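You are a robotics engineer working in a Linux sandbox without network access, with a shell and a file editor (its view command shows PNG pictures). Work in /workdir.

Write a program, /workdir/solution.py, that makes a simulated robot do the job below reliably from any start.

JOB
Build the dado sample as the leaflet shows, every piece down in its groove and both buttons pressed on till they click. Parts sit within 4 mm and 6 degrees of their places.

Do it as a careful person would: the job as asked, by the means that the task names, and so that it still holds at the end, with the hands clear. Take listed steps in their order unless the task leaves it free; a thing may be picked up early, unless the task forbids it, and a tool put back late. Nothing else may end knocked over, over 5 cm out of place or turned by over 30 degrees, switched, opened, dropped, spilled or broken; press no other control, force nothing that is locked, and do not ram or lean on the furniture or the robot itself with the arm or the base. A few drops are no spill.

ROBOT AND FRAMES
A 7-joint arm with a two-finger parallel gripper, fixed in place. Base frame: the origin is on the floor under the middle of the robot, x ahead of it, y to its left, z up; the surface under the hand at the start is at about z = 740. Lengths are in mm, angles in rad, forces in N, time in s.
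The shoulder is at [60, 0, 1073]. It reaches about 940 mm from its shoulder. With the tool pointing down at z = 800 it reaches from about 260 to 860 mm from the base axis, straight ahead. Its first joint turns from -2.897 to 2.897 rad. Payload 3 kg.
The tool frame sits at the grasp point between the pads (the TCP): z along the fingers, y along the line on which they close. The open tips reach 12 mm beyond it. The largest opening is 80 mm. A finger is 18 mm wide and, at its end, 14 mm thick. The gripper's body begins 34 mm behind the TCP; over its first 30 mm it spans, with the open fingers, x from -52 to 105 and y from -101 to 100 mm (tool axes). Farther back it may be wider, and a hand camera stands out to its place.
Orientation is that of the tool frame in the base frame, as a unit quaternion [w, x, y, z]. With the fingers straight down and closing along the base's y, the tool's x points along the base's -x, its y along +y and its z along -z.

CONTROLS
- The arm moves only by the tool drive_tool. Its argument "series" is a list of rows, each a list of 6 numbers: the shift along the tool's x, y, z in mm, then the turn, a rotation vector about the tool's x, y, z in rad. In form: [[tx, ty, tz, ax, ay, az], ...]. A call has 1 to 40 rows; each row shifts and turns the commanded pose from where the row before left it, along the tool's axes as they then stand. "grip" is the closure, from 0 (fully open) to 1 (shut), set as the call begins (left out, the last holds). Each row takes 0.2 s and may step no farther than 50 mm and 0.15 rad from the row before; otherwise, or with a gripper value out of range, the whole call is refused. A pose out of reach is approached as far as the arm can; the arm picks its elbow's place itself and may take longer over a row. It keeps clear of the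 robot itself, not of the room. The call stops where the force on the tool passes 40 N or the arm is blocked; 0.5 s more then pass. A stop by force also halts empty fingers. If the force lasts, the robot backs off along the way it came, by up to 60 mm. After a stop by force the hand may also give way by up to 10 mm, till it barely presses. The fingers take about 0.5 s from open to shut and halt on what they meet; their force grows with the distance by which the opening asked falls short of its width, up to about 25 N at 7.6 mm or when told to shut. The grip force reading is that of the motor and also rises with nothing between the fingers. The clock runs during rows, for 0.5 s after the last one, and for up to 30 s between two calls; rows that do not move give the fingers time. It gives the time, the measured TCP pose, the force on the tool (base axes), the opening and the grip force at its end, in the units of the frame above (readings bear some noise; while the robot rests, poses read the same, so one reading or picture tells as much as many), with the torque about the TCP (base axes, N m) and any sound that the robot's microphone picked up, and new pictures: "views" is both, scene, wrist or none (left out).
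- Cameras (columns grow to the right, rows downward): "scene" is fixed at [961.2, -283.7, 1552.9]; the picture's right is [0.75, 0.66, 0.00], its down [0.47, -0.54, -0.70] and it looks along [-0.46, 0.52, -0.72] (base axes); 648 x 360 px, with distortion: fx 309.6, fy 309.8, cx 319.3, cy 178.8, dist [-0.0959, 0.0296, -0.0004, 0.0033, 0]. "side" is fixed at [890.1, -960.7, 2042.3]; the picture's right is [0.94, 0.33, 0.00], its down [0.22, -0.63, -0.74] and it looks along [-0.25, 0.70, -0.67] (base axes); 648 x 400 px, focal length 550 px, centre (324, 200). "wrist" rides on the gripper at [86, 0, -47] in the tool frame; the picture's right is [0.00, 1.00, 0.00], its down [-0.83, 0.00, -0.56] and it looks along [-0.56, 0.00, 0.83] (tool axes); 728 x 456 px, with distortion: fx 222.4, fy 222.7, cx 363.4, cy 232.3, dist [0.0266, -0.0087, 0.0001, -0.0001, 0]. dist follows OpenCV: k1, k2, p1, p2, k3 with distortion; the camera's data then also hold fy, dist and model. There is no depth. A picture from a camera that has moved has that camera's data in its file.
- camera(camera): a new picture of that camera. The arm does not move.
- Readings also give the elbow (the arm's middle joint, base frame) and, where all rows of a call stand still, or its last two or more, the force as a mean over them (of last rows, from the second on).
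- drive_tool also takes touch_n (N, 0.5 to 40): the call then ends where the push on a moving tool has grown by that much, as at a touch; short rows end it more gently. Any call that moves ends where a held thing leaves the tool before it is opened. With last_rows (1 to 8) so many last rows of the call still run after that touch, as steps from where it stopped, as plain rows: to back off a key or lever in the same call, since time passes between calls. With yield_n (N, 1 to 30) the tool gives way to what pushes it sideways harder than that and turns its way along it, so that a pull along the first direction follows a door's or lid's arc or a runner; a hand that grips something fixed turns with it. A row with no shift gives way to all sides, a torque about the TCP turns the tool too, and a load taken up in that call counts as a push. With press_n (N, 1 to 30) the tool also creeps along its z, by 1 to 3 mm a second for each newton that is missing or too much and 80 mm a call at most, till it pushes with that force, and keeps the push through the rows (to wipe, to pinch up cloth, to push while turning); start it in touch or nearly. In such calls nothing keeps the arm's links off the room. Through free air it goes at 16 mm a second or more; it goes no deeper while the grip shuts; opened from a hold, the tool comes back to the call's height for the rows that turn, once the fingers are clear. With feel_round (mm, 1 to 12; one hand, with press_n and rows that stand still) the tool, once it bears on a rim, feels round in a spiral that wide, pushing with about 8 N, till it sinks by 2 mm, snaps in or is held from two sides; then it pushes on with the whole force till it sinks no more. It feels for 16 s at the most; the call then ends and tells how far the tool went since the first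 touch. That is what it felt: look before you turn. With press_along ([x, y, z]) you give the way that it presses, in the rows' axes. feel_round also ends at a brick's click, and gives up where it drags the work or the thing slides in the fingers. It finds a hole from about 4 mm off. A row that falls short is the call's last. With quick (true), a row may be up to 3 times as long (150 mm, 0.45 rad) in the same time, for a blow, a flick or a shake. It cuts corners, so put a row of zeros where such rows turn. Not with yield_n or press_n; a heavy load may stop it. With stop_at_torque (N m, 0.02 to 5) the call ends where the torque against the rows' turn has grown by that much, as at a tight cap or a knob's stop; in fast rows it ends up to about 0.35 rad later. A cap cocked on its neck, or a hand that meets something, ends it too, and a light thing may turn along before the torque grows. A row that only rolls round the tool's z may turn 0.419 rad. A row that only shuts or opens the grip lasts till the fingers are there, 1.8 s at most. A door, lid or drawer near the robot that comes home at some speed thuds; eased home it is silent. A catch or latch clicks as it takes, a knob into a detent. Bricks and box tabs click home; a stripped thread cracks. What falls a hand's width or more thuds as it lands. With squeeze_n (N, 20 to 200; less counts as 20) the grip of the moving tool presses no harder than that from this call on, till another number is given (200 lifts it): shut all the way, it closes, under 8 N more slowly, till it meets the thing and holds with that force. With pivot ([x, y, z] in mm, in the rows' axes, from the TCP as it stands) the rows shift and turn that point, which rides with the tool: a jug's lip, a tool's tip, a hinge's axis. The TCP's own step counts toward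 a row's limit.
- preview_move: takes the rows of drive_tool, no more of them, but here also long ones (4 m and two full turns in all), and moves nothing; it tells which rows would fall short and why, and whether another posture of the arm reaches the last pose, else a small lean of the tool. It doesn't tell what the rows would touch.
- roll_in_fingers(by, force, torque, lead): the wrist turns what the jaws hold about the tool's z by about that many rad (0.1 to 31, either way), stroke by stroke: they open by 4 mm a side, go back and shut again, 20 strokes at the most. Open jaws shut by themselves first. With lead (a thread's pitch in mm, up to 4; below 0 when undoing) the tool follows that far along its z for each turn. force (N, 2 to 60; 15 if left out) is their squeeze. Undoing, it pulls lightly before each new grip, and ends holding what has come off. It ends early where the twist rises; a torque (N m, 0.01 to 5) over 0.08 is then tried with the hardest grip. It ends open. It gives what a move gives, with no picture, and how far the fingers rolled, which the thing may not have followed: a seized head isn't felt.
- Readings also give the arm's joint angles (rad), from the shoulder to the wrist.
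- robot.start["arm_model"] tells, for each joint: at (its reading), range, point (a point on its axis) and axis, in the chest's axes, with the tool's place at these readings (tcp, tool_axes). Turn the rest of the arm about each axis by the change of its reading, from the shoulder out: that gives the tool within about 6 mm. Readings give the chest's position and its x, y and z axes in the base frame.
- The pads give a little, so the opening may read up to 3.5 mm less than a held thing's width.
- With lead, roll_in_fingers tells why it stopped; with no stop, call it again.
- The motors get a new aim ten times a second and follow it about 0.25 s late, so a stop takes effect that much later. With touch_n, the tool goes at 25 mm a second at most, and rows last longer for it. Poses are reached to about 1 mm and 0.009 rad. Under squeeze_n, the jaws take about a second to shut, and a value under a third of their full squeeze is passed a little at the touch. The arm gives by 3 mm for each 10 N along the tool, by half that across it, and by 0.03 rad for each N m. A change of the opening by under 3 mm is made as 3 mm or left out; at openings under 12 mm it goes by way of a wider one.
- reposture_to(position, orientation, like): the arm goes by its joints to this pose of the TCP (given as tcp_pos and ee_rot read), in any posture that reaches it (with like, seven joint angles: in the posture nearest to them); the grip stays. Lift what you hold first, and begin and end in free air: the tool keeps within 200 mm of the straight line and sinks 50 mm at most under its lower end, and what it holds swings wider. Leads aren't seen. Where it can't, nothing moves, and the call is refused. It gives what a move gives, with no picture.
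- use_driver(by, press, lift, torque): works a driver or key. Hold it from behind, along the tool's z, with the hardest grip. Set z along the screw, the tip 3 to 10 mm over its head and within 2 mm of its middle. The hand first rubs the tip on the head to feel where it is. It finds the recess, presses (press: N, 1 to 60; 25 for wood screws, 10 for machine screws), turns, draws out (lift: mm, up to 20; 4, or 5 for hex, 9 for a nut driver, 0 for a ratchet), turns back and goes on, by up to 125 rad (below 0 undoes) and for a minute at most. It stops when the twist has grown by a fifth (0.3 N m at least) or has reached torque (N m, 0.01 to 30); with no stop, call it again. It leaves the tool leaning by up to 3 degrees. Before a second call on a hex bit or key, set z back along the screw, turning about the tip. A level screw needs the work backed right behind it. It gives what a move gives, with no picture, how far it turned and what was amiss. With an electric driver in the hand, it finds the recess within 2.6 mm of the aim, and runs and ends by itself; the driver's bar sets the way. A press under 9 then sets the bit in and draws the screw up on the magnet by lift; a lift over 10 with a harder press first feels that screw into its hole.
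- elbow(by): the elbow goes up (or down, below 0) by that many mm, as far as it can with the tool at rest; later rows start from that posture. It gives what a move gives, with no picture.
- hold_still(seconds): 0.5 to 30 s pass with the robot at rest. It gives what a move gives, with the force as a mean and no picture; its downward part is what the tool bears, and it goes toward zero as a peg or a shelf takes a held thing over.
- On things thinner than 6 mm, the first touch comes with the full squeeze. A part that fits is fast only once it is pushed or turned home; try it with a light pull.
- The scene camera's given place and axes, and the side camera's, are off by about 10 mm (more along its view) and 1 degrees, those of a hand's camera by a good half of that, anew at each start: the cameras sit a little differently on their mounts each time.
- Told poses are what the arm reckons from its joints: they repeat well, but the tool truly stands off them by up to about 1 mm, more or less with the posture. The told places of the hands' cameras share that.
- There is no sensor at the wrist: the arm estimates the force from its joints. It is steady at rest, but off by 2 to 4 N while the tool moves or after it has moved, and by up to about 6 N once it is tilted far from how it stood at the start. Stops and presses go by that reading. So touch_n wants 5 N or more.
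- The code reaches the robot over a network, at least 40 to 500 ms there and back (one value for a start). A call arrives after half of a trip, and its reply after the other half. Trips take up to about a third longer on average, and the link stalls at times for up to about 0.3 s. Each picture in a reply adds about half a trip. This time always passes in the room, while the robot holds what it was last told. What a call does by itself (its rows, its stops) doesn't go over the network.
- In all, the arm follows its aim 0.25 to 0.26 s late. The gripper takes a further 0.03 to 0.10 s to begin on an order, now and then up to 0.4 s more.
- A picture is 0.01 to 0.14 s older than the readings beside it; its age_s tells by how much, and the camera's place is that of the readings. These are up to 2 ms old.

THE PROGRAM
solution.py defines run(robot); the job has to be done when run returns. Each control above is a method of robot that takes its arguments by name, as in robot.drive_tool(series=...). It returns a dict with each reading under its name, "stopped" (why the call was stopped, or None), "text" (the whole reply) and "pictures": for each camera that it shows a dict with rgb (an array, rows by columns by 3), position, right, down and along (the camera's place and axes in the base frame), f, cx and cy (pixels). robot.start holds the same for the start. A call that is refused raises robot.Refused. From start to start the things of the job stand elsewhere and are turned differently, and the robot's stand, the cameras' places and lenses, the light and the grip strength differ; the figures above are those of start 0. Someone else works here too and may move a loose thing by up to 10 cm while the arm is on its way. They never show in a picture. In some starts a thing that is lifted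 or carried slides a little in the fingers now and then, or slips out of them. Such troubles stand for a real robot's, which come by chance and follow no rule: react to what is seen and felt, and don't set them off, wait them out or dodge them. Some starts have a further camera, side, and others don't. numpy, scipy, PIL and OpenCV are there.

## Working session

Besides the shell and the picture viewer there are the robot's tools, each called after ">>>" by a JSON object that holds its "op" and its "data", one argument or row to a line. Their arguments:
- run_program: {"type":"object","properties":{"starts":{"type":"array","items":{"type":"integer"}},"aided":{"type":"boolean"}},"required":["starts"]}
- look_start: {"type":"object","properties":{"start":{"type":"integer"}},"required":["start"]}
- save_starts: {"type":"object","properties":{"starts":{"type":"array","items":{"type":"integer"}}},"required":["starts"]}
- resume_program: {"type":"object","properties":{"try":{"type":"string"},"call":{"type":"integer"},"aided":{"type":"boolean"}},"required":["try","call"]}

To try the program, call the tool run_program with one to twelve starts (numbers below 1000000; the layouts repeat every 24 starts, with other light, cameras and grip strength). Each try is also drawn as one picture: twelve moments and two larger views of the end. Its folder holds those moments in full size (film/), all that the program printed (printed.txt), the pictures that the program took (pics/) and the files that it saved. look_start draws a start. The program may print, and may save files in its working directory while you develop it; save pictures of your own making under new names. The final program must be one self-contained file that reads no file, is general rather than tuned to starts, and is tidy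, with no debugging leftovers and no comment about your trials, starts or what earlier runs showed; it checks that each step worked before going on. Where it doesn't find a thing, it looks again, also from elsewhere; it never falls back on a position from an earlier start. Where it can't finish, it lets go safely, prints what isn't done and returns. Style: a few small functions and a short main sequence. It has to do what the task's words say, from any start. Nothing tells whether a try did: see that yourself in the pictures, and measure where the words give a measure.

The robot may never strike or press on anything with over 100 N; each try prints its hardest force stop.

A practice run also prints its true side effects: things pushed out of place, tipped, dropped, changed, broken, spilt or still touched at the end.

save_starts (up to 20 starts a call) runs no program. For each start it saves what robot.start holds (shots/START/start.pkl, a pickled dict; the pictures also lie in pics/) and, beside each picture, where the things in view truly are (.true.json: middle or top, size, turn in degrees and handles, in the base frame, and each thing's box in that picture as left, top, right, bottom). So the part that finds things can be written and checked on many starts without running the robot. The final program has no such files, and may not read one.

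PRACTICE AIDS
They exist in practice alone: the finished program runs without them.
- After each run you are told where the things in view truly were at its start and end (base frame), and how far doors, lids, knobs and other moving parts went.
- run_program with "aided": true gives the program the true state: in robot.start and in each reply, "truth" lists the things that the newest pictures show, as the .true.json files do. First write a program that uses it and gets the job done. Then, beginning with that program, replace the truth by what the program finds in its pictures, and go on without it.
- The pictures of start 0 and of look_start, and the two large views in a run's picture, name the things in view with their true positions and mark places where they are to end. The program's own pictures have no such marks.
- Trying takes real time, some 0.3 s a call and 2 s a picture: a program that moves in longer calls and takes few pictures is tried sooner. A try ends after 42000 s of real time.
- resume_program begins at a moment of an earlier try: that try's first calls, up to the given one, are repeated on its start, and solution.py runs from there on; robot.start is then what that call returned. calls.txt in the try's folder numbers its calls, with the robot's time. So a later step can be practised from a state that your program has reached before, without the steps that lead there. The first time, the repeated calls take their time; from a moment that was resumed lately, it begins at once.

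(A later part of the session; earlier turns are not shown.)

```bash
cd /workdir; cat src/j_work.py
```

```text
# ---------------------------------------------------------------- looking round

SURVEY = [(0, -90, 6, 90), (-360, -80, 18, 90), (-340, -20, 7, 0), (-100, -80, 16, -90), (130, -20, 32, 90),
          (340, -20, 7, 180), (360, -80, 18, 90)]  # x and y of what is looked at, the camera's lean and its bearing
OTHER_VIEWS = sorted(itertools.product((0, 15, -15, 30), (0, 30, -30, 60, -60, 100, -100, 140, -140, 180), (0, 50, 100, 180)),
                     key=lambda change: np.abs(change) @ (2, 1, 0.7))
STORE = {SKIRTING: -92, SHOE: -136, TOP_RAIL: -184, CHAIR_RAIL: -238.5}
UNSEEN = Boxes.of([(*TABLE_SPAN[:4], 0, 260)])


class Trouble(Exception):
    """Something didn't go as planned."""


def demand(condition, complaint):
    if not condition:
        raise Trouble(complaint)


def bearing_of(way):
    return np.degrees(np.arctan2(way[1], way[0]))


class Scout:
    """Takes the hand's camera round and keeps the bench's account of things true."""

    def __init__(self, robot):
        self.arm, self.held, self.grasp = Arm(robot), None, None
        pictures = [Picture(data, self.arm.pose, 80) for data in robot.start["pictures"].values()]
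        self.bench = Bench(spot_board(pictures)[0], pictures)

    def hazards(self):
        """All that stands about, with much, little and no room round each loose part in case it has been moved."""
        loose = [apply(part.pose, part.kind.shape.corners) for part in self.bench.loose(self.held)]
        return [Boxes.join([self.bench.boxes(self.held),
                            Boxes.of([np.c_[corners.min(0) - (room, room, 0), corners.max(0) + (room, room, 0)] for corners in loose if room])])
                for room in (90, 30, 0)]

    def aim(self, target, lean, bearing, distance, hazards, hiders=NOTHING):
        """Points the camera at a target from about that side, or from as near to that as the arm can get."""
        arm = self.arm
        for tip, turn, further in OTHER_VIEWS:
            tool = arm.looking(target, lean + tip, bearing + turn, distance + further)
            hand = hand_boxes(80).at(tool)
            if min(hand.gap(hazards[0]), hand.gap(ROBOT_FOOT)) < 25 or hiders.hides(apply(tool, arm.camera[:3, 3]), target[None])[0]:
                continue
            if arm.joints.strain(arm.joints.posture(tool)) < 0.7 and arm.travel(tool, hazards):
                return True
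        return False

    def survey(self, turn=0):
        """Pictures of the whole table from well above it."""
        kit = self.bench.kit
        hazards = [UNSEEN.at(kit).grown(-less) for less in (0, 70)]
        self.arm.grip(80)
        pictures = [self.arm.picture() for x, y, lean, bearing in SURVEY
                    if self.aim(apply(kit, (x, y, 0)), lean, bearing + turn + bearing_of(kit[:3, 0]), 430, hazards)]
        demand(len(pictures) > 2, "the arm can't get round the table")
        return pictures

    def find_kit(self):
        """Finds the board, and from its edges how the camera really sits. Gives the pictures that this took."""
        for turn in (0, 25, -25):
            pictures = self.survey(turn)
            rough = spot_board(pictures)[0]
            mount, kit, merit = max((calibrate(pictures, rough @ frame(y * Y)) for y in (-15, 0, 15)), key=lambda fit: fit[2])
            self.bench = Bench(kit, pictures)
            LOG(self, 'kit', None, None, len(pictures), '%.2f' % merit, delta(np.eye(4), mount), delta(rough, kit))
            if merit > 0.2:
                self.arm.mount = mount
                for picture in pictures:
                    picture.pose = picture.pose @ mount
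                return pictures
        raise Trouble("the board isn't to be seen")

    def take_stock(self):
        """Finds the leaflet and the parts. Those that don't show well are looked for again when they are needed."""
        pictures, bench = self.find_kit(), self.bench
        bench = self.bench
        bench.parts = [Part(BEADBOARD, bench.kit @ frame((x, y, 0))) for x in (-RACK_X, RACK_X) for y in RACK_YS]
        for kind in (LEAFLET, SKIRTING, CHAIR_RAIL, TOP_RAIL, SHOE, POST, POST, PLINTH, PLINTH, BUTTON, BUTTON):
            part = Part(kind, bench.kit @ frame(STORE[kind] * Y) if kind in STORE else None)
            sure, pose = search(bench, part, pictures, bench.spots(kind), 5)
            part.pose = pose if sure > LIKELY or kind is LEAFLET else None
            part.pictures = pictures
            bench.parts.append(part)
            LOG(self, 'stock', None, part, '%.1f' % sure, where(self, kind, pose))
        LOG(self, 'survey', pictures, None)

    def look(self, near_base=False):
        """A picture whose place has been set right by the kit's edges in it, and the tool's place with it."""
        picture, bench = self.arm.picture(), self.bench
        if self.held:
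            self.held.pose = picture.tool @ self.grasp
        self.arm.drift = bench.register(picture, near_base, self.held)
        picture.move(self.arm.drift)
        if self.held:
            self.held.pose = picture.tool @ self.grasp
        return picture

    def locate(self, part):
        """Finds the part from close by and from three sides, looking further afield if it has gone."""
        bench, distance = self.bench, 150 + 0.35 * part.kind.shape.size.max()
        self.arm.grip(80)
        for turn in (0, 25, -25, 40):
            if part.pose is None:
                sure, part.pose = search(bench, part, self.survey(turn), bench.spots(part.kind), 5)
                LOG(self, 'sought', None, part, '%.1f' % sure, where(self, part.kind, part.pose))
            was, spots = part.middle, bench.spots(part.kind)
            part.pictures = [self.look() for side in (-70, 0, 70)
                             if self.aim(was, 25, bearing_of(was) + side + turn, distance, self.hazards(), bench.boxes(part))]
            demand(part.pictures, f"there is no way to look at the {part.kind.name}")
            sure, part.pose = search(bench, part, part.pictures, spots[np.linalg.norm((spots - was)[:, :2], axis=1) < 170], 3)
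            LOG(self, 'locate', part.pictures, part, '%.1f' % sure, where(self, part.kind, part.pose), 'moved %.1f' % np.linalg.norm(part.middle - was))
            if sure < LIKELY:
                part.pose = None
            elif np.linalg.norm(part.middle - was) < 40:
                part.pose, part.checked = part.kind.unrolled(part.pose), part.checked + 1
                return
        raise Trouble(f"a {part.kind.name} isn't to be found")

    def look_at_held(self, near_base, slack=0.35):
        """Finds how the part sits between the pads. False if it doesn't show."""
        picture, part = self.look(near_base), self.held
        merit, pose = in_hand(self.bench, part, picture, slack)
        change = delta(np.eye(4), inv(picture.tool) @ pose @ inv(self.grasp))  # DEV
        if merit > 0.22:
            part.pose, self.grasp = pose, inv(picture.tool) @ pose
        LOG(self, 'held', picture, part, '%.2f' % merit, change, self.bench.note, 'base %.2f' % self.bench.merit, delta(np.eye(4), self.bench.own), delta(picture.tool, self.arm.told))
        return merit > 0.22

    def find_base(self):
        """Looks whether the base is still where it was."""
        bench = self.bench
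        for distance in (420, 260):
            if self.aim(apply(bench.base, 30 * Z), 25, bearing_of(bench.base[:3, 1]), distance, self.hazards()):
                picture = self.look(True)
                LOG(self, 'base', picture, None, '%.2f' % bench.merit, delta(bench.kit, bench.base))


# ---------------------------------------------------------------- the work

PECKS = [(0.5 * k ** 0.5 * np.sin(2.4 * k), 0.5 * k ** 0.5 * np.cos(2.4 * k), 0) for k in (0, *range(2, 25))]  # a sunflower


def squared(grasp, planned):
    """The part's pose in the hand once the pads have centred it and laid it flat."""
    off = grasp @ inv(planned)
    return frame(off[:3, 3] * (1, 0, 1), rotvec(off) * Y) @ planned


class Builder(Scout):
    """Moves the parts."""

    def go(self, tool):
        load = self.held.kind.shape.bulk.at(self.grasp) if self.held else NOTHING
        demand(self.arm.travel(tool, self.hazards(), load), self.arm.reply["stopped"] or "there is no way for the arm")

    def lower(self, by, force=6):
        """Goes straight down, till something is touched at the latest."""
        steps = between(self.arm.pose, shifted(self.arm.pose, -by * Z), 1.5)
        self.arm.drive(steps[:4] + steps[4:-7:3] + steps[4:][-7:], touch_n=force)
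        self.check_hold()

    def check_hold(self):
        demand(not self.held or self.arm.opening > self.held.kind.shape.size.min() - 4, "a part has left the fingers")

    def clearance(self, part, tool):
        """How far the tool has to be raised for the fingers to be well above the part."""
        return max(45, part.boxes.corners()[:, 2].max() + 20 - finger_boxes(40).at(tool).corners()[:, 2].min())

    def hover(self, part, move):
        """Goes over the part and looks again. False if it isn't as the move takes it to be."""
        planned, tool = part.pose, part.pose @ move.like @ move.hold.tool
        self.go(shifted(tool, self.clearance(part, tool) * Z))
        picture = self.look()
        merit, pose = fitted(self.bench, part, planned, [*part.pictures, picture], (6, 4, 3, 2, 1.5))
        near = shown(part.kind.shape, pose, [picture], self.bench.boxes(part))
        LOG(self, 'hover', picture, part, '%.2f %.2f' % (merit, near), delta(planned, pose))
        if near < 0.25 / 3 ** part.checked - 0.01:
            self.locate(part)
            return False
        part.pose, part.pictures = pose, [*part.pictures, picture]
        return part.kind.same(pose, planned, 5)

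    def pick(self, part, move):
        arm, hold = self.arm, move.hold
        part.pose = part.pose @ move.like
        tool = part.pose @ hold.tool
        part.misses.append(tool)
        arm.grip(room_for(tool, hold.width, self.bench.boxes(part))[0])
        arm.settle(shifted(tool, (self.clearance(part, tool) - 12) * Z), within=0.6)
        arm.drive([*between(arm.pose, tool), tool], touch_n=6)
        LOG(self, 'down', None, part, delta(tool, arm.pose), arm.reply['stopped'], '%.1f' % arm.opening)
        demand(apart(arm.pose, tool)[0] < 2.5, f"the fingers don't get round the {part.kind.name}")
        arm.grip(0)
        LOG(self, 'grip', None, part, delta(tool, arm.pose), '%.1f' % arm.opening, arm.reply['gripper_force'])
        demand(abs(arm.opening - hold.width + 1) < 3.5, f"the fingers have missed the {part.kind.name}")
        part.pictures, part.misses = [], []
        self.held, self.grasp = part, squared(inv(arm.pose) @ part.pose, inv(hold.tool))
        demand(arm.rise(30), f"the {part.kind.name} doesn't come up")

    def underside(self, place):
        """The corners, in the tool's frame, that the held part stands on at that place."""
        corners = self.held.kind.shape.corners
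        heights = apply(place, corners)[:, 2]
        return apply(self.grasp, corners[heights < heights.min() + 1])

    def heights(self, place):
        """How far these corners are above that place."""
        corners = self.underside(place)
        return (apply(self.arm.pose, corners) - apply(place @ inv(self.grasp), corners))[:, 2]

    def come_over(self, place, height, within):
        self.arm.settle(shifted(place, height * Z) @ inv(self.grasp), self.underside(place), within)

    def carry(self, place, height, near_base):
        self.go(shifted(place, height * Z) @ inv(self.grasp))
        self.check_hold()
        shows = self.look_at_held(near_base, 0.8)
        hand = hand_boxes(self.arm.opening).at(place @ inv(self.grasp))
        demand((shows or self.held.kind is BUTTON or not near_base) and hand.gap(self.bench.boxes(self.held)) > -2.5,
               f"the {self.held.kind.name} has slid too far in the fingers")

    def put_down(self, place):
        self.carry(place, 25, False)
        self.come_over(place, 10, 0.6)
        self.lower(self.heights(place).min() + 6)
        LOG(self, 'floor', None, self.held, delta(place, self.arm.pose @ self.grasp), bool(self.arm.reply['stopped']))
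        demand(self.heights(place).min() < 9, f"the {self.held.kind.name} doesn't get down to its rest")
        self.let_go()

    def enter(self, seat, mouth, stop, pecks):
        """Takes the held part through a mouth down to a stop (heights above its seat) by small tries. Gives the one that went."""
        arm, part, base = self.arm, self.held, self.bench
        for peck in pecks:
            height = self.heights(base.base @ seat).min()
            if height < mouth + 6:
                arm.drive([shifted(arm.pose, (mouth + 9 - height) * Z)])
                self.look_at_held(True)
            place = base.base @ seat
            self.lower(self.heights(place).min() - mouth - 4)
            self.come_over(place @ frame(peck), mouth + 2.5, 0.25)
            before = delta(place, arm.pose @ self.grasp)  # DEV
            self.lower(mouth + 2.5 - (stop or -4))
            touched = arm.reply['stopped']  # DEV
            if part.kind.long:
                self.look_at_held(True)
            LOG(self, 'peck', None, part, mouth, np.round(peck[:2], 1), before, '->', delta(place, arm.pose @ self.grasp), '%.1f' % self.heights(place).max(), bool(touched))
            if self.heights(place).max() < min(stop + 3.5 + 5 * (part.kind is BUTTON), mouth - 2):
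                return peck
        raise Trouble(f"the {part.kind.name} doesn't go in")

    def insert(self, place, mouths):
        """Carries the held part over its place on the base, takes it down through the mouths above that, and lets go."""
        seat, pecks = inv(self.bench.base) @ place, PECKS
        self.carry(place, mouths[0] + 22, True)
        for mouth, stop in zip(mouths, [mouth + 5 for mouth in mouths[1:]] + [0]):
            went = self.enter(seat, mouth, stop, pecks)
            pecks = sorted(PECKS, key=lambda peck: peck != went)
        lever = (self.arm.pose[:3, 3] - place[:3, 3]) @ place[:3, 0]
        if abs(lever) > 30:  # draws a rail's far end off the groove's rim, should it ride there
            self.arm.drive([shifted(self.arm.pose, np.sign(lever) * by * place[:3, 0] + 0.5 * Z) for by in (1, 2, 2, 0.8, 0.8)])
        self.let_go()

    def let_go(self):
        arm, part = self.arm, self.held
        part.pose, part.checked, self.held = arm.pose @ self.grasp, 0, None
        arm.grip(room_for(arm.pose, arm.opening + 0.5, self.bench.boxes(part))[0])
        arm.rise(self.clearance(part, arm.pose))

    def rake(self, part):
        """Pushes a part that lies against or on a ledge clear of it with the open fingers, so that they get round it."""
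        arm, obstacles = self.arm, self.bench.boxes(part)
        across = unit(np.cross(Z, part.pose[:3, part.kind.shape.size.argmax()]))
        half, steps = np.ptp(part.boxes.corners() @ across) / 2, np.arange(-50, 51)
        heights = ground(obstacles, part.middle + np.outer(steps, across))
        if heights[0] < heights[-1]:
            across, heights = -across, heights[::-1]
        ledge, top = steps[heights > heights[0] - 1].max(), part.boxes.corners()[:, 2].max()
        end = apply(inv(self.bench.kit), part.middle + (ledge + 20 + half) * across)
        demand(ledge < 25 and top > heights[0] + 4 and end[1] > TABLE_SPAN[2] + 10, f"there is no way to take the {part.kind.name}")
        start = (part.middle - (half + 15) * across) * (1, 1, 0) + (heights[0] + 12) * Z
        tool = min((frame(start, np.c_[x, np.cross(x, Z), -Z]) for x in (across, -across)),
                   key=lambda T: arm.joints.strain(arm.joints.posture(T)) - hand_boxes(80).at(T).gap(obstacles.take(obstacles.c[:, 2] > heights[0] + 10)))
        arm.grip(80)
        self.go(shifted(tool, 40 * Z))
        self.lower(44)
        arm.rise(1.5)
        arm.drive(between(arm.pose, shifted(arm.pose, ((part.middle - arm.pose[:3, 3]) @ across + ledge + 11) * across), 1.5), touch_n=12)
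        LOG(self, 'rake', None, part, ledge, delta(tool, arm.pose), arm.reply['stopped'])
        arm.drive([shifted(arm.pose, -4 * across)])
        arm.rise(60)
        self.locate(part)

    def park(self, part, keep_clear=NOTHING, pinned=()):
        """Puts a part aside, the same way up."""
        keep_clear = Boxes.join([keep_clear, WORK_ROOM.at(self.bench.kit)])
        rests = [rest for rest in rests_for(self.bench, part, keep_clear) if rest[0][2, :3] @ part.pose[2, :3] > 0.8]
        self.bring(part, rests, (), keep_clear, pinned)

    def bring(self, part, goals, mouths=(), keep_clear=NOTHING, pinned=()):
        """Brings a part to one of the goals, by way of rests if need be, and moves aside what is in the way."""
        bench = self.bench
        for _ in range(12):
            if part.pose is None or part.kind in (PLINTH, CHAIR_RAIL, BUTTON) and not part.checked:
                self.locate(part)
            planner = Planner(self.arm.joints, bench, part, bench.loose(part, *pinned))
            move = planner.first_move(goals, rests_for(bench, part, keep_clear))
            LOG(self, 'plan', None, part, move and plan_words(self, part, move))
            if not move:
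                self.rake(part)
            elif move.blockers:
                self.park(move.blockers[0], Boxes.join([keep_clear, move.room.grown(15)]), (*pinned, part))
            elif self.hover(part, move):
                self.pick(part, move)
                if move.last and mouths:
                    self.insert(move.place, mouths)
                else:
                    self.put_down(move.place)
                if move.last:
                    return
        raise Trouble(f"the {part.kind.name} doesn't get to its place")

    def fetch(self, part):
        """Brings a small part to the front if it lies where the work will bar the way to it."""
        for _ in range(3):
            if part.kind in (PLINTH, BUTTON) and part.pose is not None and BEHIND.depth(apply(inv(self.bench.kit), part.middle[None]))[0] < 0:
                try:
                    self.park(part)
                except Trouble as trouble:
                    print("Trying again:", trouble)
                    self.recover()

    def recover(self):
        """Gets the hand free after some trouble, with what it holds put down safely."""
        arm, part = self.arm, self.held
        if part and arm.opening > 5:
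            arm.rise(30)
            planner = Planner(arm.joints, self.bench, part, [])
            rest = planner.rest_for(Hold(inv(self.grasp), arm.opening, 0), rests_for(self.bench, part))
            try:
                demand(rest is not None, "there is no rest")
                self.put_down(rest)
            except Trouble:
                arm.drive(between(arm.pose, shifted(arm.pose, -400 * Z)), touch_n=6)
                self.let_go()
        else:
            self.held = None
            arm.grip(max(arm.opening, 20))
            arm.rise(60)
            if part:
                self.seek_dropped(part)

    def seek_dropped(self, part):
        """Finds where a part has landed, looking first under the hand."""
        part.pose, part.checked = self.arm.pose @ self.grasp, 0
        floor = ground(self.bench.boxes(part), part.middle[None])[0]
        part.pose = shifted(part.pose, (floor - part.boxes.corners()[:, 2].min()) * Z)
        try:
            self.locate(part)
        except Trouble as trouble:
            print("Going on:", trouble)

    def stand_up(self, button):
        """Turns a button that lies on its head or its side onto its foot."""
        for _ in range(5):
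            if not button.checked:
                self.locate(button)
            if button.pose[2, 2] > 0.8:
                return
            self.bring(button, next_faces(self.bench, button))
        raise Trouble("a button won't stand up")

    def press(self, button, home, clicks):
        """Presses a button on with the shut fingers, harder each time, till there has been one more click."""
        arm = self.arm
        top = home @ frame((0, 0, BUTTON.shape.size[2] + 12)) @ turned(X, 180)
        tool = min((top @ turned(Z, angle) for angle in range(0, 360, 90)), key=lambda T: apart(T, arm.pose)[1])
        arm.grip(0)
        self.go(shifted(tool, 25 * Z))
        for force in (15, 26, 40):
            if arm.clicks == clicks:
                arm.settle(shifted(tool, 10 * Z), within=0.6)
                arm.drive(between(arm.pose, shifted(tool, -29 * Z), 1.1), touch_n=force)
                LOG(self, 'press', None, button, force, delta(tool, arm.pose), arm.reply['ft_force'], arm.reply.get('heard'))
                arm.rise(12)
        arm.rise(45)
        demand(arm.clicks > clicks, "a button doesn't click")

    def sits(self, part, home):
        """Whether the part is seen to be down in its place, rather than riding on a rim with one end or both."""
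        bench, shape = self.bench, part.kind.shape
        for side in (None, 0, 35, -35)[int(part.kind.long):]:
            if side is not None:
                self.aim(part.middle, 50, bearing_of(bench.base[:3, 1]) + side, 150 + shape.size[0] / 5, self.hazards())
            picture, hiders, fits = self.look(True), bench.boxes(part), []
            for up, tip, roll in [(0, 0, 0), (4, 1, 0), (4, -1, 0), (8, 0, 0)] + [(2.5, 0, 0.37), (2.5, 0, -0.37)] * (part.kind is SHOE):
                pose = home @ frame(up * Z, (roll, tip * 8 / max(shape.size[0], 200), 0))
                pose = align([(shape, pose)], [picture], hiders, frame(part.middle), [0.7] * 3 + [0.01] * 3, (5, 4, 3, 2, 1.5)) @ pose
                fits.append((shown(shape, pose, [picture], hiders) - 0.004 * up, pose))
            merit, pose = max(fits, key=lambda fit: fit[0])
            LOG(self, 'after', picture, part, side, '%.2f' % merit, delta(home, pose), *('%.2f' % fit[0] for fit in fits), 'base %.2f' % bench.merit, delta(bench.kit, bench.base))
            if merit > 0.3 and part.kind.down_in(pose, home):
                return True
        return False

    def fit(self, kind, foot, mouths):
        """One step of the leaflet. False if it can't be done."""
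        bench, clicks = self.bench, self.arm.clicks

        def home():
            return bench.base @ frame(foot)
        part = min((p for p in bench.parts if p.kind is kind and not p.seated),
                   key=lambda p: 1e4 if p.pose is None else np.linalg.norm(p.middle - home()[:3, 3]))
        for attempt in range(6):
            try:
                if attempt:
                    self.find_base()
                    self.locate(part)
                if not attempt or not kind.down_in(part.pose, home() @ frame(2.5 * (kind is BUTTON) * Z)):
                    if kind is BUTTON:
                        self.stand_up(part)
                    self.bring(part, [(home() @ like, 0) for like in kind.alike], mouths)
                    demand(kind is BUTTON or self.sits(part, min((home() @ like for like in kind.alike), key=lambda T: apart(T, part.pose)[1])),
                           f"the {kind.name} doesn't sit in its place")
                if kind is BUTTON:
                    self.press(part, home(), clicks)
                part.pose, part.seated = home(), True
                return True
            except Trouble as trouble:
                print("Trying again:", trouble)
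                self.recover()
        return False
```

```bash
cd /workdir; cat src/i_plan.py
```

```text
# ---------------------------------------------------------------- how to get a part to a place

PAD_AHEAD = 3.0
LEANS = (0, 10, 20, 27, 35, 45, 55, 63, 70, 80)
FINGER_GAPS = (10.0, 6.0, 4.0, 2.5)
WORK_ROOM = Boxes.of([(-290, 290, -200, -55, -20, 40)])
BEHIND = Boxes.of([(-300, 300, 40, 500, -100, 100)])
Hold = namedtuple("Hold", "tool width cost")  # the tool's pose in the part's frame and the width between the pads
Effort = namedtuple("Effort", "cost blockers room", defaults=([], NOTHING))
OUT_OF_REACH = Effort(np.inf)
Move = namedtuple("Move", "like hold place last blockers room")


@functools.cache
def holds_of(kind):
    shape, found = kind.shape, []
    for axis in np.flatnonzero(shape.size < 60)[:1 if kind.round else 3]:
        spots = [(shape.middle[k],) if k == axis else values for k, values in enumerate(kind.spots)]
        for ranked, side, quarter, angle in itertools.product(itertools.product(*map(enumerate, spots)), (1, -1), range(4), LEANS):
            (ranks, spot), y, z = zip(*ranked), side * np.eye(3)[axis], np.eye(3)[axis - 1]
            tool = frame(spot, np.c_[np.cross(y, z), y, z]) @ turned(Y, 90 * quarter + angle) @ frame(-PAD_AHEAD * Z)
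            end_in_sight = abs(spot[0]) < 20 or min(spot[0] * tool[0, [0, 2]]) > -1
            if end_in_sight and PALM.at(tool).gap(shape.bulk) > 2.5:
                found.append(Hold(tool, shape.size[axis], 0.1 * sum(ranks)))
    return found


def room_for(tool, width, obstacles):
    """The widest opening that leaves the fingers as much room outside as inside, and the hand's clearance then."""
    gaps = [hand_boxes(width + 2 * gap).at(tool).gap(obstacles, 12) for gap in FINGER_GAPS]
    best = np.argmax(np.minimum(gaps, FINGER_GAPS) + 0.01 * np.array(gaps))
    return width + 2 * FINGER_GAPS[best], gaps[best]


def rests_for(bench, part, keep_clear=NOTHING):
    """Poses in which the part can be put down for a while, on flat ground away from edges and tall things, each with a cost."""
    shape, pitch, rests = part.kind.shape, 8, []
    plan = lattice((-596, 600, -316, 120), pitch)
    grid = apply(bench.kit, plan)
    spots, level = grid.reshape(-1, 3), bench.kit[2, 3] + 1
    spots[:, 2] = ground(Boxes.join([bench.boxes(part), BEHIND.grown(-30).at(bench.kit), keep_clear]), spots)
    cost = np.maximum(130 - pitch * ndimage.distance_transform_edt(grid[..., 2] < level + 50), 0).ravel() / 60
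    cost += np.maximum(np.abs(np.linalg.norm(spots[:, :2], axis=1) - 540) - 100, 0) / 100
    cost += np.maximum(120 + Boxes.of([(*TABLE_SPAN[:4], -200, 200)]).depth(plan.reshape(-1, 3)), 0) / 60
    cost += np.linalg.norm(plan + 130 * Y, axis=2).ravel() / 600 + np.where(spots[:, 2] < level, 0, np.inf)
    for face, yaw in itertools.product(part.kind.faces, range(0, 360, 30)):
        R, lift = turned(Z, yaw)[:3, :3] @ face, np.abs(face[2]) @ shape.size / 2
        footprint = (np.abs(lattice((-200, 201, -200, 201), pitch) @ R) < shape.size / 2 + 12).all(2).astype(np.uint8)
        flat = cv2.morphologyEx(grid[..., 2], cv2.MORPH_GRADIENT, footprint, borderValue=0).ravel() < 1
        free = np.flatnonzero(flat & np.isfinite(cost) & (not part.kind.round or abs(face[2, 2]) > 0.9))
        for k in free[fittest(spots[free] / 4, -cost[free], 4, 1)]:
            rests.append((frame(spots[k] + lift * Z, bench.kit[:3, :3] @ R) @ frame(-shape.middle), cost[k]))
    return rests


def next_faces(bench, button):
    """Poses from which a button that is let go drops onto its foot, or first onto its side: over an empty slot, so it can't roll."""
    shape = button.kind.shape
    if button.pose[2, 2] < -0.5:
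        rests = [(bench.kit @ frame((x, y, 26.8)) @ turned(Z, yaw) @ turned(X, side) @ frame(-shape.middle), 0)
                 for x, y, yaw, side in itertools.product((-RACK_X, RACK_X), RACK_YS[:2], (90, 270), (90, 270))]
    else:
        rests = [rest for rest in rests_for(bench, button) if rest[0][2, 2] > 0]
    goals = []
    for (rest, cost), tip in itertools.product(rests, (0, 10, -10, 20, -20, 27, -27)):
        tipped = rest @ button.kind.about_middle(turned(X, tip))
        low, level = (apply(T, shape.corners)[:, 2].min() for T in (tipped, rest))
        goals.append((shifted(tipped, (level - low) * Z), cost + abs(tip) / 30))
    return goals


def cheapest_way(cost, first, last):
    """The cheapest chain (place, hold), (next place, same hold), ... of up to four moves from a first place to a last."""
    reach, trail, best, way = np.where(first, 0, np.inf).astype(cost.dtype), [], np.inf, []
    while len(trail) < 4 and reach.min() + 3 < best:
        trail.append((reach, (reach[:, None] + cost).min(0)))
        reach = (trail[-1][1] + cost).min(1) + 3
        place = np.where(last, reach, np.inf).argmin()
        if last[place] and reach[place] < best:
            best, way = reach[place], []
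            for before, held in trail[::-1]:
                hold = (held + cost[place]).argmin()
                way = [((before + cost[:, hold]).argmin(), hold), (place, hold)] + way
                place = way[0][0]
    return way


class Planner:
    """Finds how to bring a part to one of some goals, by way of rests and with loose parts moved aside if need be."""

    def __init__(self, joints, bench, part, movable):
        self.joints, self.bench, self.part, self.holds = joints, bench, part, holds_of(part.kind)
        self.movable = {other: other.boxes.grown(2.5 * (other.kind.shape.size[2] > 55)) for other in movable}
        self.fixed = bench.boxes(part, *movable)
        self.tools = np.array([hold.tool for hold in self.holds])

    def leanings(self, place):
        """For each hold, how far the hand leans and the part's weight twists it; infinite under the table or out of reach."""
        tools = place @ self.tools
        lowest = (tools[:, 2, :3] @ hand_boxes(30).corners().T).min(1) + tools[:, 2, 3]
        lean, tilt = np.arccos(np.clip(-tools[:, 2, 2], -1, 1)), np.abs(tools[:, 2, 1])
        lever = np.linalg.norm((tools[:, :3, 3] - apply(place, self.part.kind.shape.middle))[:, :2], axis=1)
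        return np.where(((lowest > TABLE_Z) | (tilt > 0.1)) & (lean < 1.6) & (tilt < 0.65) & self.joints.within_reach(tools),
                        lean * (1 + lean) + 2 * tilt + lever / 40 + [hold.cost for hold in self.holds], np.inf)

    def effort(self, place, hold):
        """How awkward this hold is there (infinite: can't be done), the loose parts in its way, and the room it takes."""
        tool = place @ hold.tool
        hand = hand_boxes(hold.width + 2 * FINGER_GAPS[-1]).at(tool)
        if hand.gap(self.fixed, 2) < 1.2 or hand.gap(ROBOT_FOOT) < 25:
            return Effort(np.inf)
        low = self.joints.posture(tool)
        strain = np.inf if low is None else max(map(self.joints.strain, (low, self.joints.posture(shifted(tool, 120 * Z)))))
        if strain > 2 or self.joints.links(low).gap(self.fixed) < 10:
            return OUT_OF_REACH
        room = Boxes.join([hand.grown(0.5), self.joints.links(low).grown(8)])
        blockers = [other for other, boxes in self.movable.items() if room.gap(boxes, 1) < 0]
        staying = Boxes.join([self.fixed, *(boxes for other, boxes in self.movable.items() if other not in blockers)])
        tight = max(0, 3 / (room_for(tool, hold.width, staying)[1] + 0.5) - 0.5)
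        return Effort(tight + max(0, strain - 0.25) + 6 * len(blockers), blockers, room)

    def first_move(self, goals, rests):
        """The first move of the best way, if there is one, given (pose, cost) of the goals and of the rests."""
        alike, known = self.part.kind.alike, {}
        places, prices = zip(*[(self.part.pose @ like, 0) for like in alike], *goals, *rests)
        cost = np.array([self.leanings(place) + price + 0.2 for place, price in zip(places, prices)], np.float32)
        index, turns = np.arange(len(places)) - len(alike), self.tools[:, :3, :3]
        for (k, like), miss in itertools.product(enumerate(alike), self.part.misses):
            cost[k] += 3 * ((places[k][:3, :3] @ turns * miss[:3, :3]).sum((1, 2)) > 2.9)
        while len(known) < 6000:
            way = cheapest_way(cost, index < 0, (index >= 0) & (index < len(goals)))
            for place, hold in sorted(set(way) - set(known)):
                effort = known[place, hold] = self.effort(places[place], self.holds[hold])
                cost[place, hold] += effort.cost - 0.2
                if effort is OUT_OF_REACH:
                    cost[place, (turns == turns[hold]).all((1, 2))] += 3
                if effort.cost > 0.2:
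                    break
            else:
                efforts = [known[stop] for stop in way]
                return way and Move(alike[way[0][0]], self.holds[way[0][1]], places[way[1][0]], len(way) == 2,
                                    sum((e.blockers for e in efforts), []), Boxes.join(e.room for e in efforts))

    def rest_for(self, hold, rests):
        """The best of the rests that can be reached with this hold, if any."""
        self.holds, self.tools = [hold], hold.tool[None]
        rests = sorted(((self.leanings(place)[0] + price, place) for place, price in rests), key=lambda rest: rest[0])
        return next((place for cost, place in rests if cost < np.inf and self.effort(place, hold).cost < np.inf), None)
```

```bash
cd /workdir; cat src/a_geom.py src/b2_kit.py src/b3_parts.py src/c_arm.py src/g_arm.py
```

```text
import functools
import itertools
from collections import namedtuple

import cv2
import numpy as np
from numpy.linalg import inv
from scipy import ndimage
from scipy.spatial import ConvexHull, cKDTree
from scipy.spatial.transform import Rotation

X, Y, Z = np.eye(3)


# ---------------------------------------------------------------- geometry

def unit(v):
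    return v / np.linalg.norm(v, axis=-1, keepdims=True)


def frame(pos=(0, 0, 0), rot=None):
    """A 4x4 pose from a position and a rotation (matrix or rotation vector)."""
    T = np.eye(4)
    T[:3, 3] = pos
    if rot is not None:
        rot = np.asarray(rot, float)
        T[:3, :3] = rot if rot.ndim == 2 else cv2.Rodrigues(rot)[0]
    return T


def turned(axis, degrees):
    return frame(rot=np.radians(degrees) * np.asarray(axis, float))


def shifted(T, by):
    return frame(by) @ T


def apply(T, points):
    return np.asarray(points, float) @ T[:3, :3].T + T[:3, 3]


def rotvec(R):
    return Rotation.from_matrix(R[:3, :3]).as_rotvec()


def apart(A, B):
    """Distance (mm) and angle (degrees) between two poses."""
    return np.linalg.norm(A[:3, 3] - B[:3, 3]), np.degrees(np.linalg.norm(rotvec(inv(A) @ B)))


def between(A, B, mm=4.0, degrees=0.7):
    """Poses along the straight way from A (left out) to B."""
    dist, angle = apart(A, B)
    n = int(max(1, np.ceil(dist / mm), np.ceil(angle / degrees)))
    turn = rotvec(inv(A) @ B)
    return [frame(A[:3, 3] + (B[:3, 3] - A[:3, 3]) * k, (A @ frame(rot=turn * k))[:3, :3])
            for k in np.arange(1, n + 1) / n]


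class Boxes:
    """A set of oriented boxes: middles c, axes R and half sizes h."""

    def __init__(self, c, R, h):
        self.c, self.R, self.h = c, R, h

    @staticmethod
    def of(spans):
        """From rows of (x0, x1, y0, y1, z0, z1)."""
        s = np.array(spans, float).reshape(-1, 3, 2)
        return Boxes(s.mean(2), np.tile(np.eye(3), (len(s), 1, 1)), np.ptp(s, axis=2) / 2)

    @staticmethod
    def join(sets):
        sets = [Boxes.of([])] + list(sets)
        return Boxes(*(np.concatenate([getattr(s, k) for s in sets]) for k in "cRh"))

    def at(self, T):
        return Boxes(apply(T, self.c), T[:3, :3] @ self.R, self.h)

    def take(self, which):
        return Boxes(self.c[which], self.R[which], self.h[which])

    def grown(self, by):
        return Boxes(self.c, self.R, self.h + by)

    def corners(self):
        signs = np.array(list(itertools.product((-1, 1), repeat=3)))
        return (self.c[:, None] + np.einsum("bij,bkj->bki", self.R, signs * self.h[:, None])).reshape(-1, 3)

    def local(self, points):
        return np.einsum("bji,nbj->nbi", self.R, points[:, None] - self.c)

    def depth(self, points):
        """How far each point lies outside the boxes (below 0: inside)."""
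        return (np.abs(self.local(points)) - self.h).max(2).min(1, initial=1e3)

    def hides(self, eye, points, slack=0.6):
        """Which points have a box between them and the eye."""
        way, to_box = points - eye, self.c - eye
        reach = np.linalg.norm(way, axis=1)
        n, b = np.nonzero((to_box ** 2).sum(1) - (way @ to_box.T / reach[:, None]) ** 2 < (self.h ** 2).sum(1))
        start, way = self.local(eye[None])[0][b], np.einsum("nji,nj->ni", self.R[b], way[n]) + 1e-9
        low, high = (-self.h[b] - start) / way, (self.h[b] - start) / way
        inside = np.minimum(np.maximum(low, high).min(1), 1) - np.maximum(np.minimum(low, high).max(1), 0)
        return np.bincount(n[inside * reach[n] > slack], minlength=len(points)) > 0

    def gap(self, other, far=30.0):
        """The least distance to other boxes by separating axes (below 0: overlap), far at most."""
        spread = [np.einsum("bij,bj->bi", np.abs(s.R), s.h) for s in (self, other)]
        i, j = np.nonzero((np.abs(self.c[:, None] - other.c) - spread[0][:, None] - spread[1] < far).all(2))
        if not len(i):
            return far
        A, B = self.R[i].transpose(0, 2, 1), other.R[j].transpose(0, 2, 1)
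        axes = np.concatenate([A, B, np.cross(A[:, :, None], B[:, None]).reshape(-1, 9, 3)], 1)
        size = np.linalg.norm(axes, axis=2)
        span = np.abs(axes @ (self.c[i] - other.c[j])[:, :, None])
        span -= np.abs(axes @ self.R[i]) @ self.h[i][:, :, None] + np.abs(axes @ other.R[j]) @ other.h[j][:, :, None]
        return min(far, np.where(size > 1e-3, span[:, :, 0] / np.maximum(size, 1e-3), -1e9).max(1).min())


NOTHING = Boxes.of([])


# ---------------------------------------------------------------- the kit (mm; x along the base, y to its back, z up from the board)

def both_ends(span):
    return [span, (-span[1], -span[0], *span[2:])]


TABLE_Z, BOARD_THICK = 740.0, 12.0
RACK_X, RACK_YS = 265.0, (-200, -140, -80, -20)
BOARD_SPAN = (-430, 430, -265, 65, -BOARD_THICK, 0)
TABLE_SPAN = (-610, 610, -322, 505, -BOARD_THICK - 40, -BOARD_THICK)
BOARD = Shape([BOARD_SPAN])
FITTINGS = Shape(
    [BOARD_SPAN, *both_ends((235, 295, -225, 25, 0, 18)), *both_ends((334.5, 386.5, -98, -62, 0, 14)),
     *both_ends((334.5, 386.5, -16, 36, 0, 22))],
    [*[s for y in RACK_YS for s in both_ends((244, 286, y - 6.6, y + 6.6, 0, 18))],
     *both_ends((344.2, 376.6, -88.6, -71.4, 0, 14)), *both_ends((351, 370, -2.6, 22.6, 0, 22))], pitch=4,
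    bulk=both_ends((98, 122, -85.4, -79, 0, 13)) + both_ends((98, 122, -105, -98.6, 0, 13)))
BASE = Shape(
    [(-185, 185, -55, 40, 0, 30)],
    [(-146.5, 146.5, -6.6, 6.6, 18, 30), (-136.8, 136.8, -23, -9.8, 20, 30), (-133.8, 133.8, -41, -25.8, 25, 30),
     *both_ends((146.5, 165.5, -12.5, 12.5, 8, 30)), *both_ends((139.9, 172.1, -35.6, -18.4, 20, 30))], pitch=3)


class Kind:
    """A sort of part. Its origin is the middle of its foot, z is up and its front looks to -y.

    spots: x, y and z values of where the pads may sit. alike: turns that leave it as it was.
    flips: turns after which it fills about the same room. faces: the ways in which it can rest.
    """

    def __init__(self, name, colour, shape, spots=(), alike=(), lean=None):
        self.name, self.colour, self.shape, self.spots, self.round = name, colour, shape, spots, len(alike) > 1
        self.long = shape.size[0] > 100
        self.alike, self.flips = [np.eye(4)] + [self.about_middle(turn) for turn in alike], [np.eye(4)]
        for R in () if lean else Rotation.create_group("O").as_matrix():
            flip = self.about_middle(frame(rot=R))
            if np.abs(np.abs(R) @ shape.size - shape.size).max() < 6.5 and not any(self.same(flip, f) for f in self.flips):
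                self.flips.append(flip)
        ups = [turned(X, lean)] if lean else [turned(X, a) for a in (0, 90, 180, 270)] + [turned(Y, 90), turned(Y, 270)]
        self.faces = [up[:3, :3] for up in ups if lean or self.round or self.steady(up[:3, :3])]

    def steady(self, R):
        """Whether the part stays standing when it is put down turned like this."""
        corners = (self.shape.corners - self.shape.middle) @ R.T
        foot = corners[corners[:, 2] < corners[:, 2].min() + 0.1, :2]
        return min(*foot.max(0), *-foot.min(0)) > max(3.5, corners[:, 2].max() / 12)

    def same(self, A, B, mm=3.0, degrees=10.0):
        """Whether two poses of such a part are as good as one."""
        A, B = (T @ frame(self.shape.middle) for T in (A, B))
        if self.round:
            return apart(A, B)[0] < mm and A[:3, 2] @ B[:3, 2] > np.cos(np.radians(degrees))
        return any(np.less(apart(A @ frame(rot=like[:3, :3]), B), (mm, degrees)).all() for like in self.alike)

    def down_in(self, pose, home):
        """Whether a part in this pose is at home with all of its foot."""
        rise = (apply(pose, self.shape.corners) - home[:3, 3]) @ home[:3, 2]
        return self.same(pose, home, 4, 6) and rise.max() < self.shape.size[2] + 3

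    def unrolled(self, pose):
        """The same pose, with a round part that lies on its side turned so that its x axis is level."""
        on_side = self.round and abs(pose[2, 2]) < 0.8
        return pose @ turned(Z, on_side * np.degrees(np.arctan2(-pose[2, 0], pose[2, 1])))

    def about_middle(self, turn):
        return frame(self.shape.middle) @ turn @ frame(-self.shape.middle)


SHOE = Kind("shoe moulding", "cream",
            Shape(hulls=[prism([(7, 0), (-7, 0), (-7, 9), (-4.4, 14.4), (1.6, 18.3), (7, 19)], 133)], pitch=1.5),
            ((52, -52), (0,), (15.5, 11)))
SKIRTING = Kind("skirting board", "green",
                Shape(hulls=[prism([(6, 0), (-6, 0), (-6, 38.3), (2, 48), (6, 48)], 136)], pitch=1.5,
                      bulk=[(-136, 136, -6, 6, 0, 41), (-136, 136, -3.8, 6, 41, 44.5), (-136, 136, -1, 6, 44.5, 48)]),
                ((55, -55), (0,), (35, 24)))
POST = Kind("post", "cream",
            Shape([(-18, 18, -15, 15, 22, 150), (-9, 9, -12, 12, 0, 22)], both_ends((9, 18, -6.5, 6.5, 22, 150)),
                  [lathe([(5, 150), (5, 175.5), (3, 178)])], pitch=2),
            ((0, -10, 10, -17, 17), (0, -7, 7, -14, 14), (144, 120, 95, 65, 40, 26)), [turned(Z, 180)])
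PLINTH = Kind("plinth block", "green",
              Shape(hulls=[prism([(6, 0), (-6, 0)], 13.5) + prism([(8, 2), (-8, 2), (-8, 59), (8, 59)], 15.5)
                           + prism([(5, 62), (-5, 62)], 12.3)], pitch=2),
              ((0, -7, 7, -15, 15), (0, -4, 4, -7.5, 7.5), (52, 56, 44, 31, 18, 7)), [turned(Z, 180)])
BEADBOARD = Kind("beadboard", "green",
                 Shape([(-20.2, 15.2, -6, 6, 0, 122), (15.2, 20.2, -1.9, 1.9, 0, 122)],
                       [(-20.2, -14.7, -2.6, 2.6, 0, 122)], pitch=2),
                 ((-2, -7, 4, -16, 11), (0, -4, 4, -7.5, 7.5), (112, 100, 80, 61, 119)), [turned(X, 180)])
TOP_RAIL = Kind("top rail", "cream",
                Shape([(-136.5, 136.5, -12, 12, 0, 28), (-145, 145, -5.5, 5.5, 14, 28)], [(-136.5, 136.5, -6.6, 6.6, 0, 10)],
                      pitch=2),
                ((55, -55), (0,), (17, 21)), [turned(Z, 180)])
CHAIR_RAIL = Kind("chair rail", "green",
                  Shape(hulls=[prism([(18, 0), (-17, 0), (-28, 9.3), (-28, 14.3), (-23.7, 18), (18, 18)], 185)],
                        holes=[(x, 0, z, 5.8, up) for x in (-156, 156) for z, up in ((18, 1), (0, -1))]),
                  ((0,), (-5,), (12, 15, 18, 20)))
BUTTON = Kind("button", "red",
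              Shape(hulls=[lathe([(11, 0), (11, 12.6), (10.6, 13.6), (7.4, 16.9), (6.5, 17.3)])], holes=[(0, 0, 0, 5, -1)]),
              ((0,), (0, -3, 3, -6, 6), (11.5, 14, 6.5, 3, 16.5, 0, -3)), [turned(Z, angle) for angle in range(30, 360, 30)])
LEAFLET = Kind("leaflet", "paper", Shape([(-210, 210, 0, 297, -2, 0), (-2, 2, -6, 0, -2, 0)], pitch=10), lean=60)


# The leaflet's steps: what, where its foot belongs, and the heights above that at which it enters something.
STEPS = [(SHOE, (0, -33.4, 25), (5,)), (SKIRTING, (0, -16.4, 20), (10,)),
         *[(POST, (x, 0, 8), (38, 22)) for x in (-156, 156)], *[(PLINTH, (x, -27, 20), (138, 10)) for x in (-156, 156)],
         (BEADBOARD, (-126, 0, 18), (140, 12)), *[(BEADBOARD, (x, 0, 18), (122, 12)) for x in range(-90, 91, 36)],
         (BEADBOARD, (126, 0, 18), (140, 122, 12)), (TOP_RAIL, (0, 0, 130), (28, 14)), (CHAIR_RAIL, (0, 0, 158), (28,)),
         *[(BUTTON, (x, 0, 176), (10,)) for x in (-156, 156)]]


# ---------------------------------------------------------------- the arm

HEAD, WRIST_OFFSET = 207.0, 88.0  # the sixth joint lies this far behind and beside the TCP
ROBOT_FOOT = Boxes.of([(-150, 200, -150, 150, 0, 1250)])
PALM = Boxes.of([(-21, 21, -102, 102, -46, -34), (-26, 26, -104, 104, -62, -46), (-32, 32, -104, 104, -105, -62),
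                 (-52, -30, -18, 18, -84, -41), (70, 108, -18, 18, -80, -38), (20, 90, -8, 8, -108, -58),
                 (-45, 45, -45, 45, -165, -100), (-33, 33, -100, 0, -145, -100)])
OPEN_TIPS = Shape(hulls=[list(itertools.product((8.98, 9), (49.2 * side, 54.15 * side), (-5.7, 9.3))) for side in (-1, 1)],
                  pitch=2)


def finger_boxes(opening):
    rows = []
    for side in (-1, 1):
        for half, inner, outer, z0, z1 in ((9, 0, 14.5, -6, 12), (10, 1, 21, -13, -6), (10.5, 3, 27, -36, -13)):
            rows.append((-half, half, side * (opening / 2 + inner), side * (opening / 2 + outer), z0, z1))
    return Boxes.of(rows)


def hand_boxes(opening):
    return Boxes.join([PALM, finger_boxes(opening)])


class Kinematics:
    """The arm's joints, from the model that the robot tells."""

    def __init__(self, start):
        model = start["arm_model"]
        chest = frame(start["chest position"], np.array(start["chest axes"]).T)
        self.at = np.array(model["at"])
        self.low, self.high = np.array(model["range"]).T
        self.points = apply(chest, model["point"])
        self.axes = unit(np.array(model["axis"]) @ chest[:3, :3].T)
        self.tool = chest @ frame(model["tcp"], Rotation.from_matrix(np.array(model["tool_axes"]).T).as_matrix())

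    def chain(self, q):
        """The tool's pose and each joint's point and axis."""
        T, points, axes = np.eye(4), [], []
        for p, a, angle in zip(self.points, self.axes, q - self.at):
            points.append(T[:3, :3] @ p + T[:3, 3])
            axes.append(T[:3, :3] @ a)
            step = frame(rot=a * angle)
            step[:3, 3] = p - step[:3, :3] @ p
            T = T @ step
        return T @ self.tool, np.array(points), np.array(axes)

    def margin(self, q):
        return min((q - self.low).min(), (self.high - q).min())

    def solve(self, goal, q, easing=0):
        """Joint angles near q that reach the goal, drawn off their limits for some rounds; None if there are none."""
        q = np.array(q, float)
        for k in range(easing + 20):
            T, points, axes = self.chain(q)
            miss = np.r_[(goal[:3, 3] - T[:3, 3]) / 300, cv2.Rodrigues(goal[:3, :3] @ T[:3, :3].T)[0][:, 0]]
            if np.abs(miss).max() < 2e-3 and k >= easing:
                return q
            J = np.r_[np.cross(axes, T[:3, 3] - points).T / 300, axes.T]
            back = J.T @ inv(J @ J.T + 1e-3 * np.eye(6))
            ease = np.maximum(self.low + 0.35 - q, 0) - np.maximum(q - self.high + 0.35, 0)
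            ease[2] -= 0.2 * q[2]
            step = back @ miss + (ease - back @ J @ ease) * (k < easing)
            q = np.clip(q + step / max(1, np.abs(step).max() / 0.5), self.low, self.high)
        return None

    def within_reach(self, tools):
        """Whether the stretched arm, 717 mm from shoulder to wrist, would get to these tool poses."""
        head = tools[..., :3, 3] - HEAD * tools[..., :3, 2] - self.points[1]
        along = (head * tools[..., :3, 2]).sum(-1)
        return np.hypot(np.sqrt((head ** 2).sum(-1) - along ** 2) - WRIST_OFFSET, along) < 717

    def posture(self, goal):
        """Joint angles, with the elbow up, for a tool pose; None if it is out of reach."""
        wrist = apply(goal, -HEAD * Z) - self.points[1]
        q = np.array([np.arctan2(wrist[1], wrist[0]), 0.3, 0, 1.9, 0, 0.8, 0])
        twist = (inv(self.chain(q)[0]) @ goal)[:3, :3]
        roll = np.arctan2(twist[1, 0] - twist[0, 1], twist[0, 0] + twist[1, 1])
        middle = (self.low[6] + self.high[6]) / 2
        q[6] = np.clip((roll - middle + np.pi) % (2 * np.pi) - np.pi + middle, self.low[6], self.high[6])
        return self.solve(goal, q, 10) if self.within_reach(goal) else None

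    def strain(self, q):
        """How awkward a posture is, with the elbow swung out or a joint near its end; infinite if it won't do."""
        return np.inf if q is None or self.margin(q) < 0.08 else abs(q[2]) + 8 * max(0, 0.25 - self.margin(q))

    def links(self, q):
        """Boxes round the wrist and the forearm."""
        T, points, axes = self.chain(q)
        head, forearm = apply(T, -HEAD * Z), unit(np.cross(axes[5], axes[4]))
        wrist_axes = np.c_[np.cross(axes[5], axes[6]), axes[5], axes[6]]
        return Boxes(np.array([head, points[5], points[5] - 130 * axes[4]]),
                     np.array([wrist_axes, wrist_axes, np.c_[forearm, axes[4], axes[5]]]),
                     np.array([(48, 65, 58), (52, 95, 55), (58, 170, 105)], float))


def paced(poses, stride):
    """Some of the closely spaced poses, so that a move starts and ends gently, and a pause."""
    n = int(len(poses) / stride) + 1
    t = np.arange(1, n + 1) / n
    return [poses[int(k)] for k in np.ceil((3 - 2 * t) * t * t * len(poses) - 1e-9) - 1] + [poses[-1]]


def stepped(a, b, pitch):
    """Evenly spaced joint angles from a (left out) to b."""
    return np.linspace(a, b, int(np.ceil(np.abs(b - a).max() / pitch)) + 1)[1:]


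class Arm:
    """The robot with what has been learnt of it: where its camera sits and how far its readings are off."""

    def __init__(self, robot):
        self.robot, self.reply, self.joints = robot, robot.start, Kinematics(robot.start)
        self.drift, self.mount, self.clicks = np.eye(4), np.eye(4), 0
        self.camera = inv(self.told) @ camera_pose(robot.start["pictures"]["wrist"])

    @property
    def told(self):
        w, x, y, z = self.reply["ee_rot"]
        return frame(self.reply["tcp_pos"], Rotation.from_quat([x, y, z, w]).as_matrix())

    @property
    def pose(self):
        return self.drift @ self.told

    @property
    def opening(self):
        return self.reply["gripper_width"]

    def drive(self, aims, **options):
        """Leads the tool through these poses. False if it was stopped or fell short."""
        poses = [self.pose]
        for aim in aims:
            poses += between(poses[-1], aim, 48, 8.3)
        steps = [inv(a) @ b for a, b in zip(poses, poses[1:])]
        for k in range(0, len(steps), 40):
            rows = [[*step[:3, 3].tolist(), *rotvec(step).tolist()] for step in steps[k:k + 40]]
            self.reply = self.robot.drive_tool(series=rows, **options)
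            self.clicks += any(sound in str(self.reply.get("heard")) for sound in ("snap", "click"))
            if self.reply["stopped"] or apart(self.pose, poses[k + len(rows)])[0] > 15:
                return False
        return True

    def follow(self, legs, stride=7, **options):
        return self.drive([pose for leg in legs for pose in paced(leg, stride)], **options)

    def rise(self, by):
        return self.follow([between(self.pose, shifted(self.pose, by * Z))])

    def grip(self, opening):
        self.drive([self.pose], grip=float(np.clip(1 - opening / 80, 0, 1)))

    def settle(self, goal, points=((0, 0, 0),), within=0.25):
        """Brings points that ride with the tool to their places. The joints stick, so each try comes from a little above."""
        for k in range(12):
            misses = apply(goal, points) - apply(self.pose, points)
            miss = misses.mean(0)
            askew = k < 6 and (apart(self.pose, goal)[1] > 0.35 or np.abs(misses - miss)[:, :2].max() > 1.5 * within)
            if np.abs(miss * (1, 1, 0.4)).max() < within and not askew:
                return
            aim = goal if askew else shifted(self.pose, miss)
            if not self.drive([shifted(aim, 2.5 * Z), aim, aim], touch_n=10):
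                return

    def picture(self):
        """A picture from the hand. Its place is taken from the tool's, with which the camera's told place doesn't quite agree."""
        self.reply = {**self.reply, **self.robot.camera(camera="wrist")}
        data = self.reply["pictures"]["wrist"]
        tool = frame(self.reply["tcp_pos"], (camera_pose(data) @ inv(self.camera))[:3, :3])
        picture = Picture(data, tool, self.opening)
        picture.pose = tool @ self.camera @ self.mount
        return picture

    def looking(self, target, lean, bearing, distance):
        """The tool's pose that points the camera at a target, leaning from straight down towards a bearing."""
        view = turned(Z, bearing) @ turned(Y, -lean) @ frame(rot=np.c_[Y, X, -Z])
        return frame(target) @ view @ frame((0, 0, -distance)) @ inv(self.camera)

    def crossing(self, goal, obstacles, load):
        """Postures from over the tool to over the goal, on the lowest way that keeps arm and load well clear."""
        joints, body = self.joints, Boxes.join([hand_boxes(self.opening), load])

        def clear(q):
            hand = body.at(joints.chain(q)[0])
            return min(hand.gap(ROBOT_FOOT), Boxes.join([hand, joints.links(q)]).gap(obstacles)) > 20
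        ends, ways = [None, None], []
        for height in np.arange(min(self.pose[2, 3], goal[2, 3]), TABLE_Z + 560, 20):
            higher = [joints.posture(shifted(T, max(0, height - T[2, 3]) * Z)) for T in (self.pose, goal)]
            ends = [new if np.isfinite(joints.strain(new)) else old for old, new in zip(ends, higher)]
            if all(q is not None and clear(q) for q in ends):
                ways += [(height + 1500 * lift, np.array(ends) - lift * np.eye(7)[1], ends) for lift in (0, 0.15, 0.3, 0.5)]
                ways.sort(key=lambda way: way[0])
            while ways and (ways[0][0] <= height or height >= TABLE_Z + 540):
                _, lifted, (first, last) = ways.pop(0)
                knots = [first, *lifted, last]
                if all(clear(q) for a, b in zip(knots, knots[1:]) for q in stepped(a, b, 0.06)):
                    return [first] + [q for a, b in zip(knots, knots[1:]) for q in stepped(a, b, 0.8)]
        return None

    def travel(self, goal, hazards, load=NOTHING):
        """Goes up, across and straight down to the goal, clear of the widest hazards that leave a way. False if it can't."""
        way = next(filter(None, (self.crossing(goal, obstacles, load) for obstacles in hazards)), None)
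        if way is None or not self.rise(self.joints.chain(way[0])[0][2, 3] - self.pose[2, 3]):
            return False
        for q in way[1:]:
            T = self.joints.chain(q)[0]
            x, y, z, w = Rotation.from_matrix(T[:3, :3]).as_quat().tolist()
            try:
                self.reply = self.robot.reposture_to(position=T[:3, 3].tolist(), orientation=[w, x, y, z], like=q.tolist())
            except self.robot.Refused as refusal:
                print("REFUSED", refusal, q, self.reply["joint angles"])  # DEV
                return False
            if self.reply["stopped"]:
                return False
        return self.follow([between(self.pose, goal)])
```

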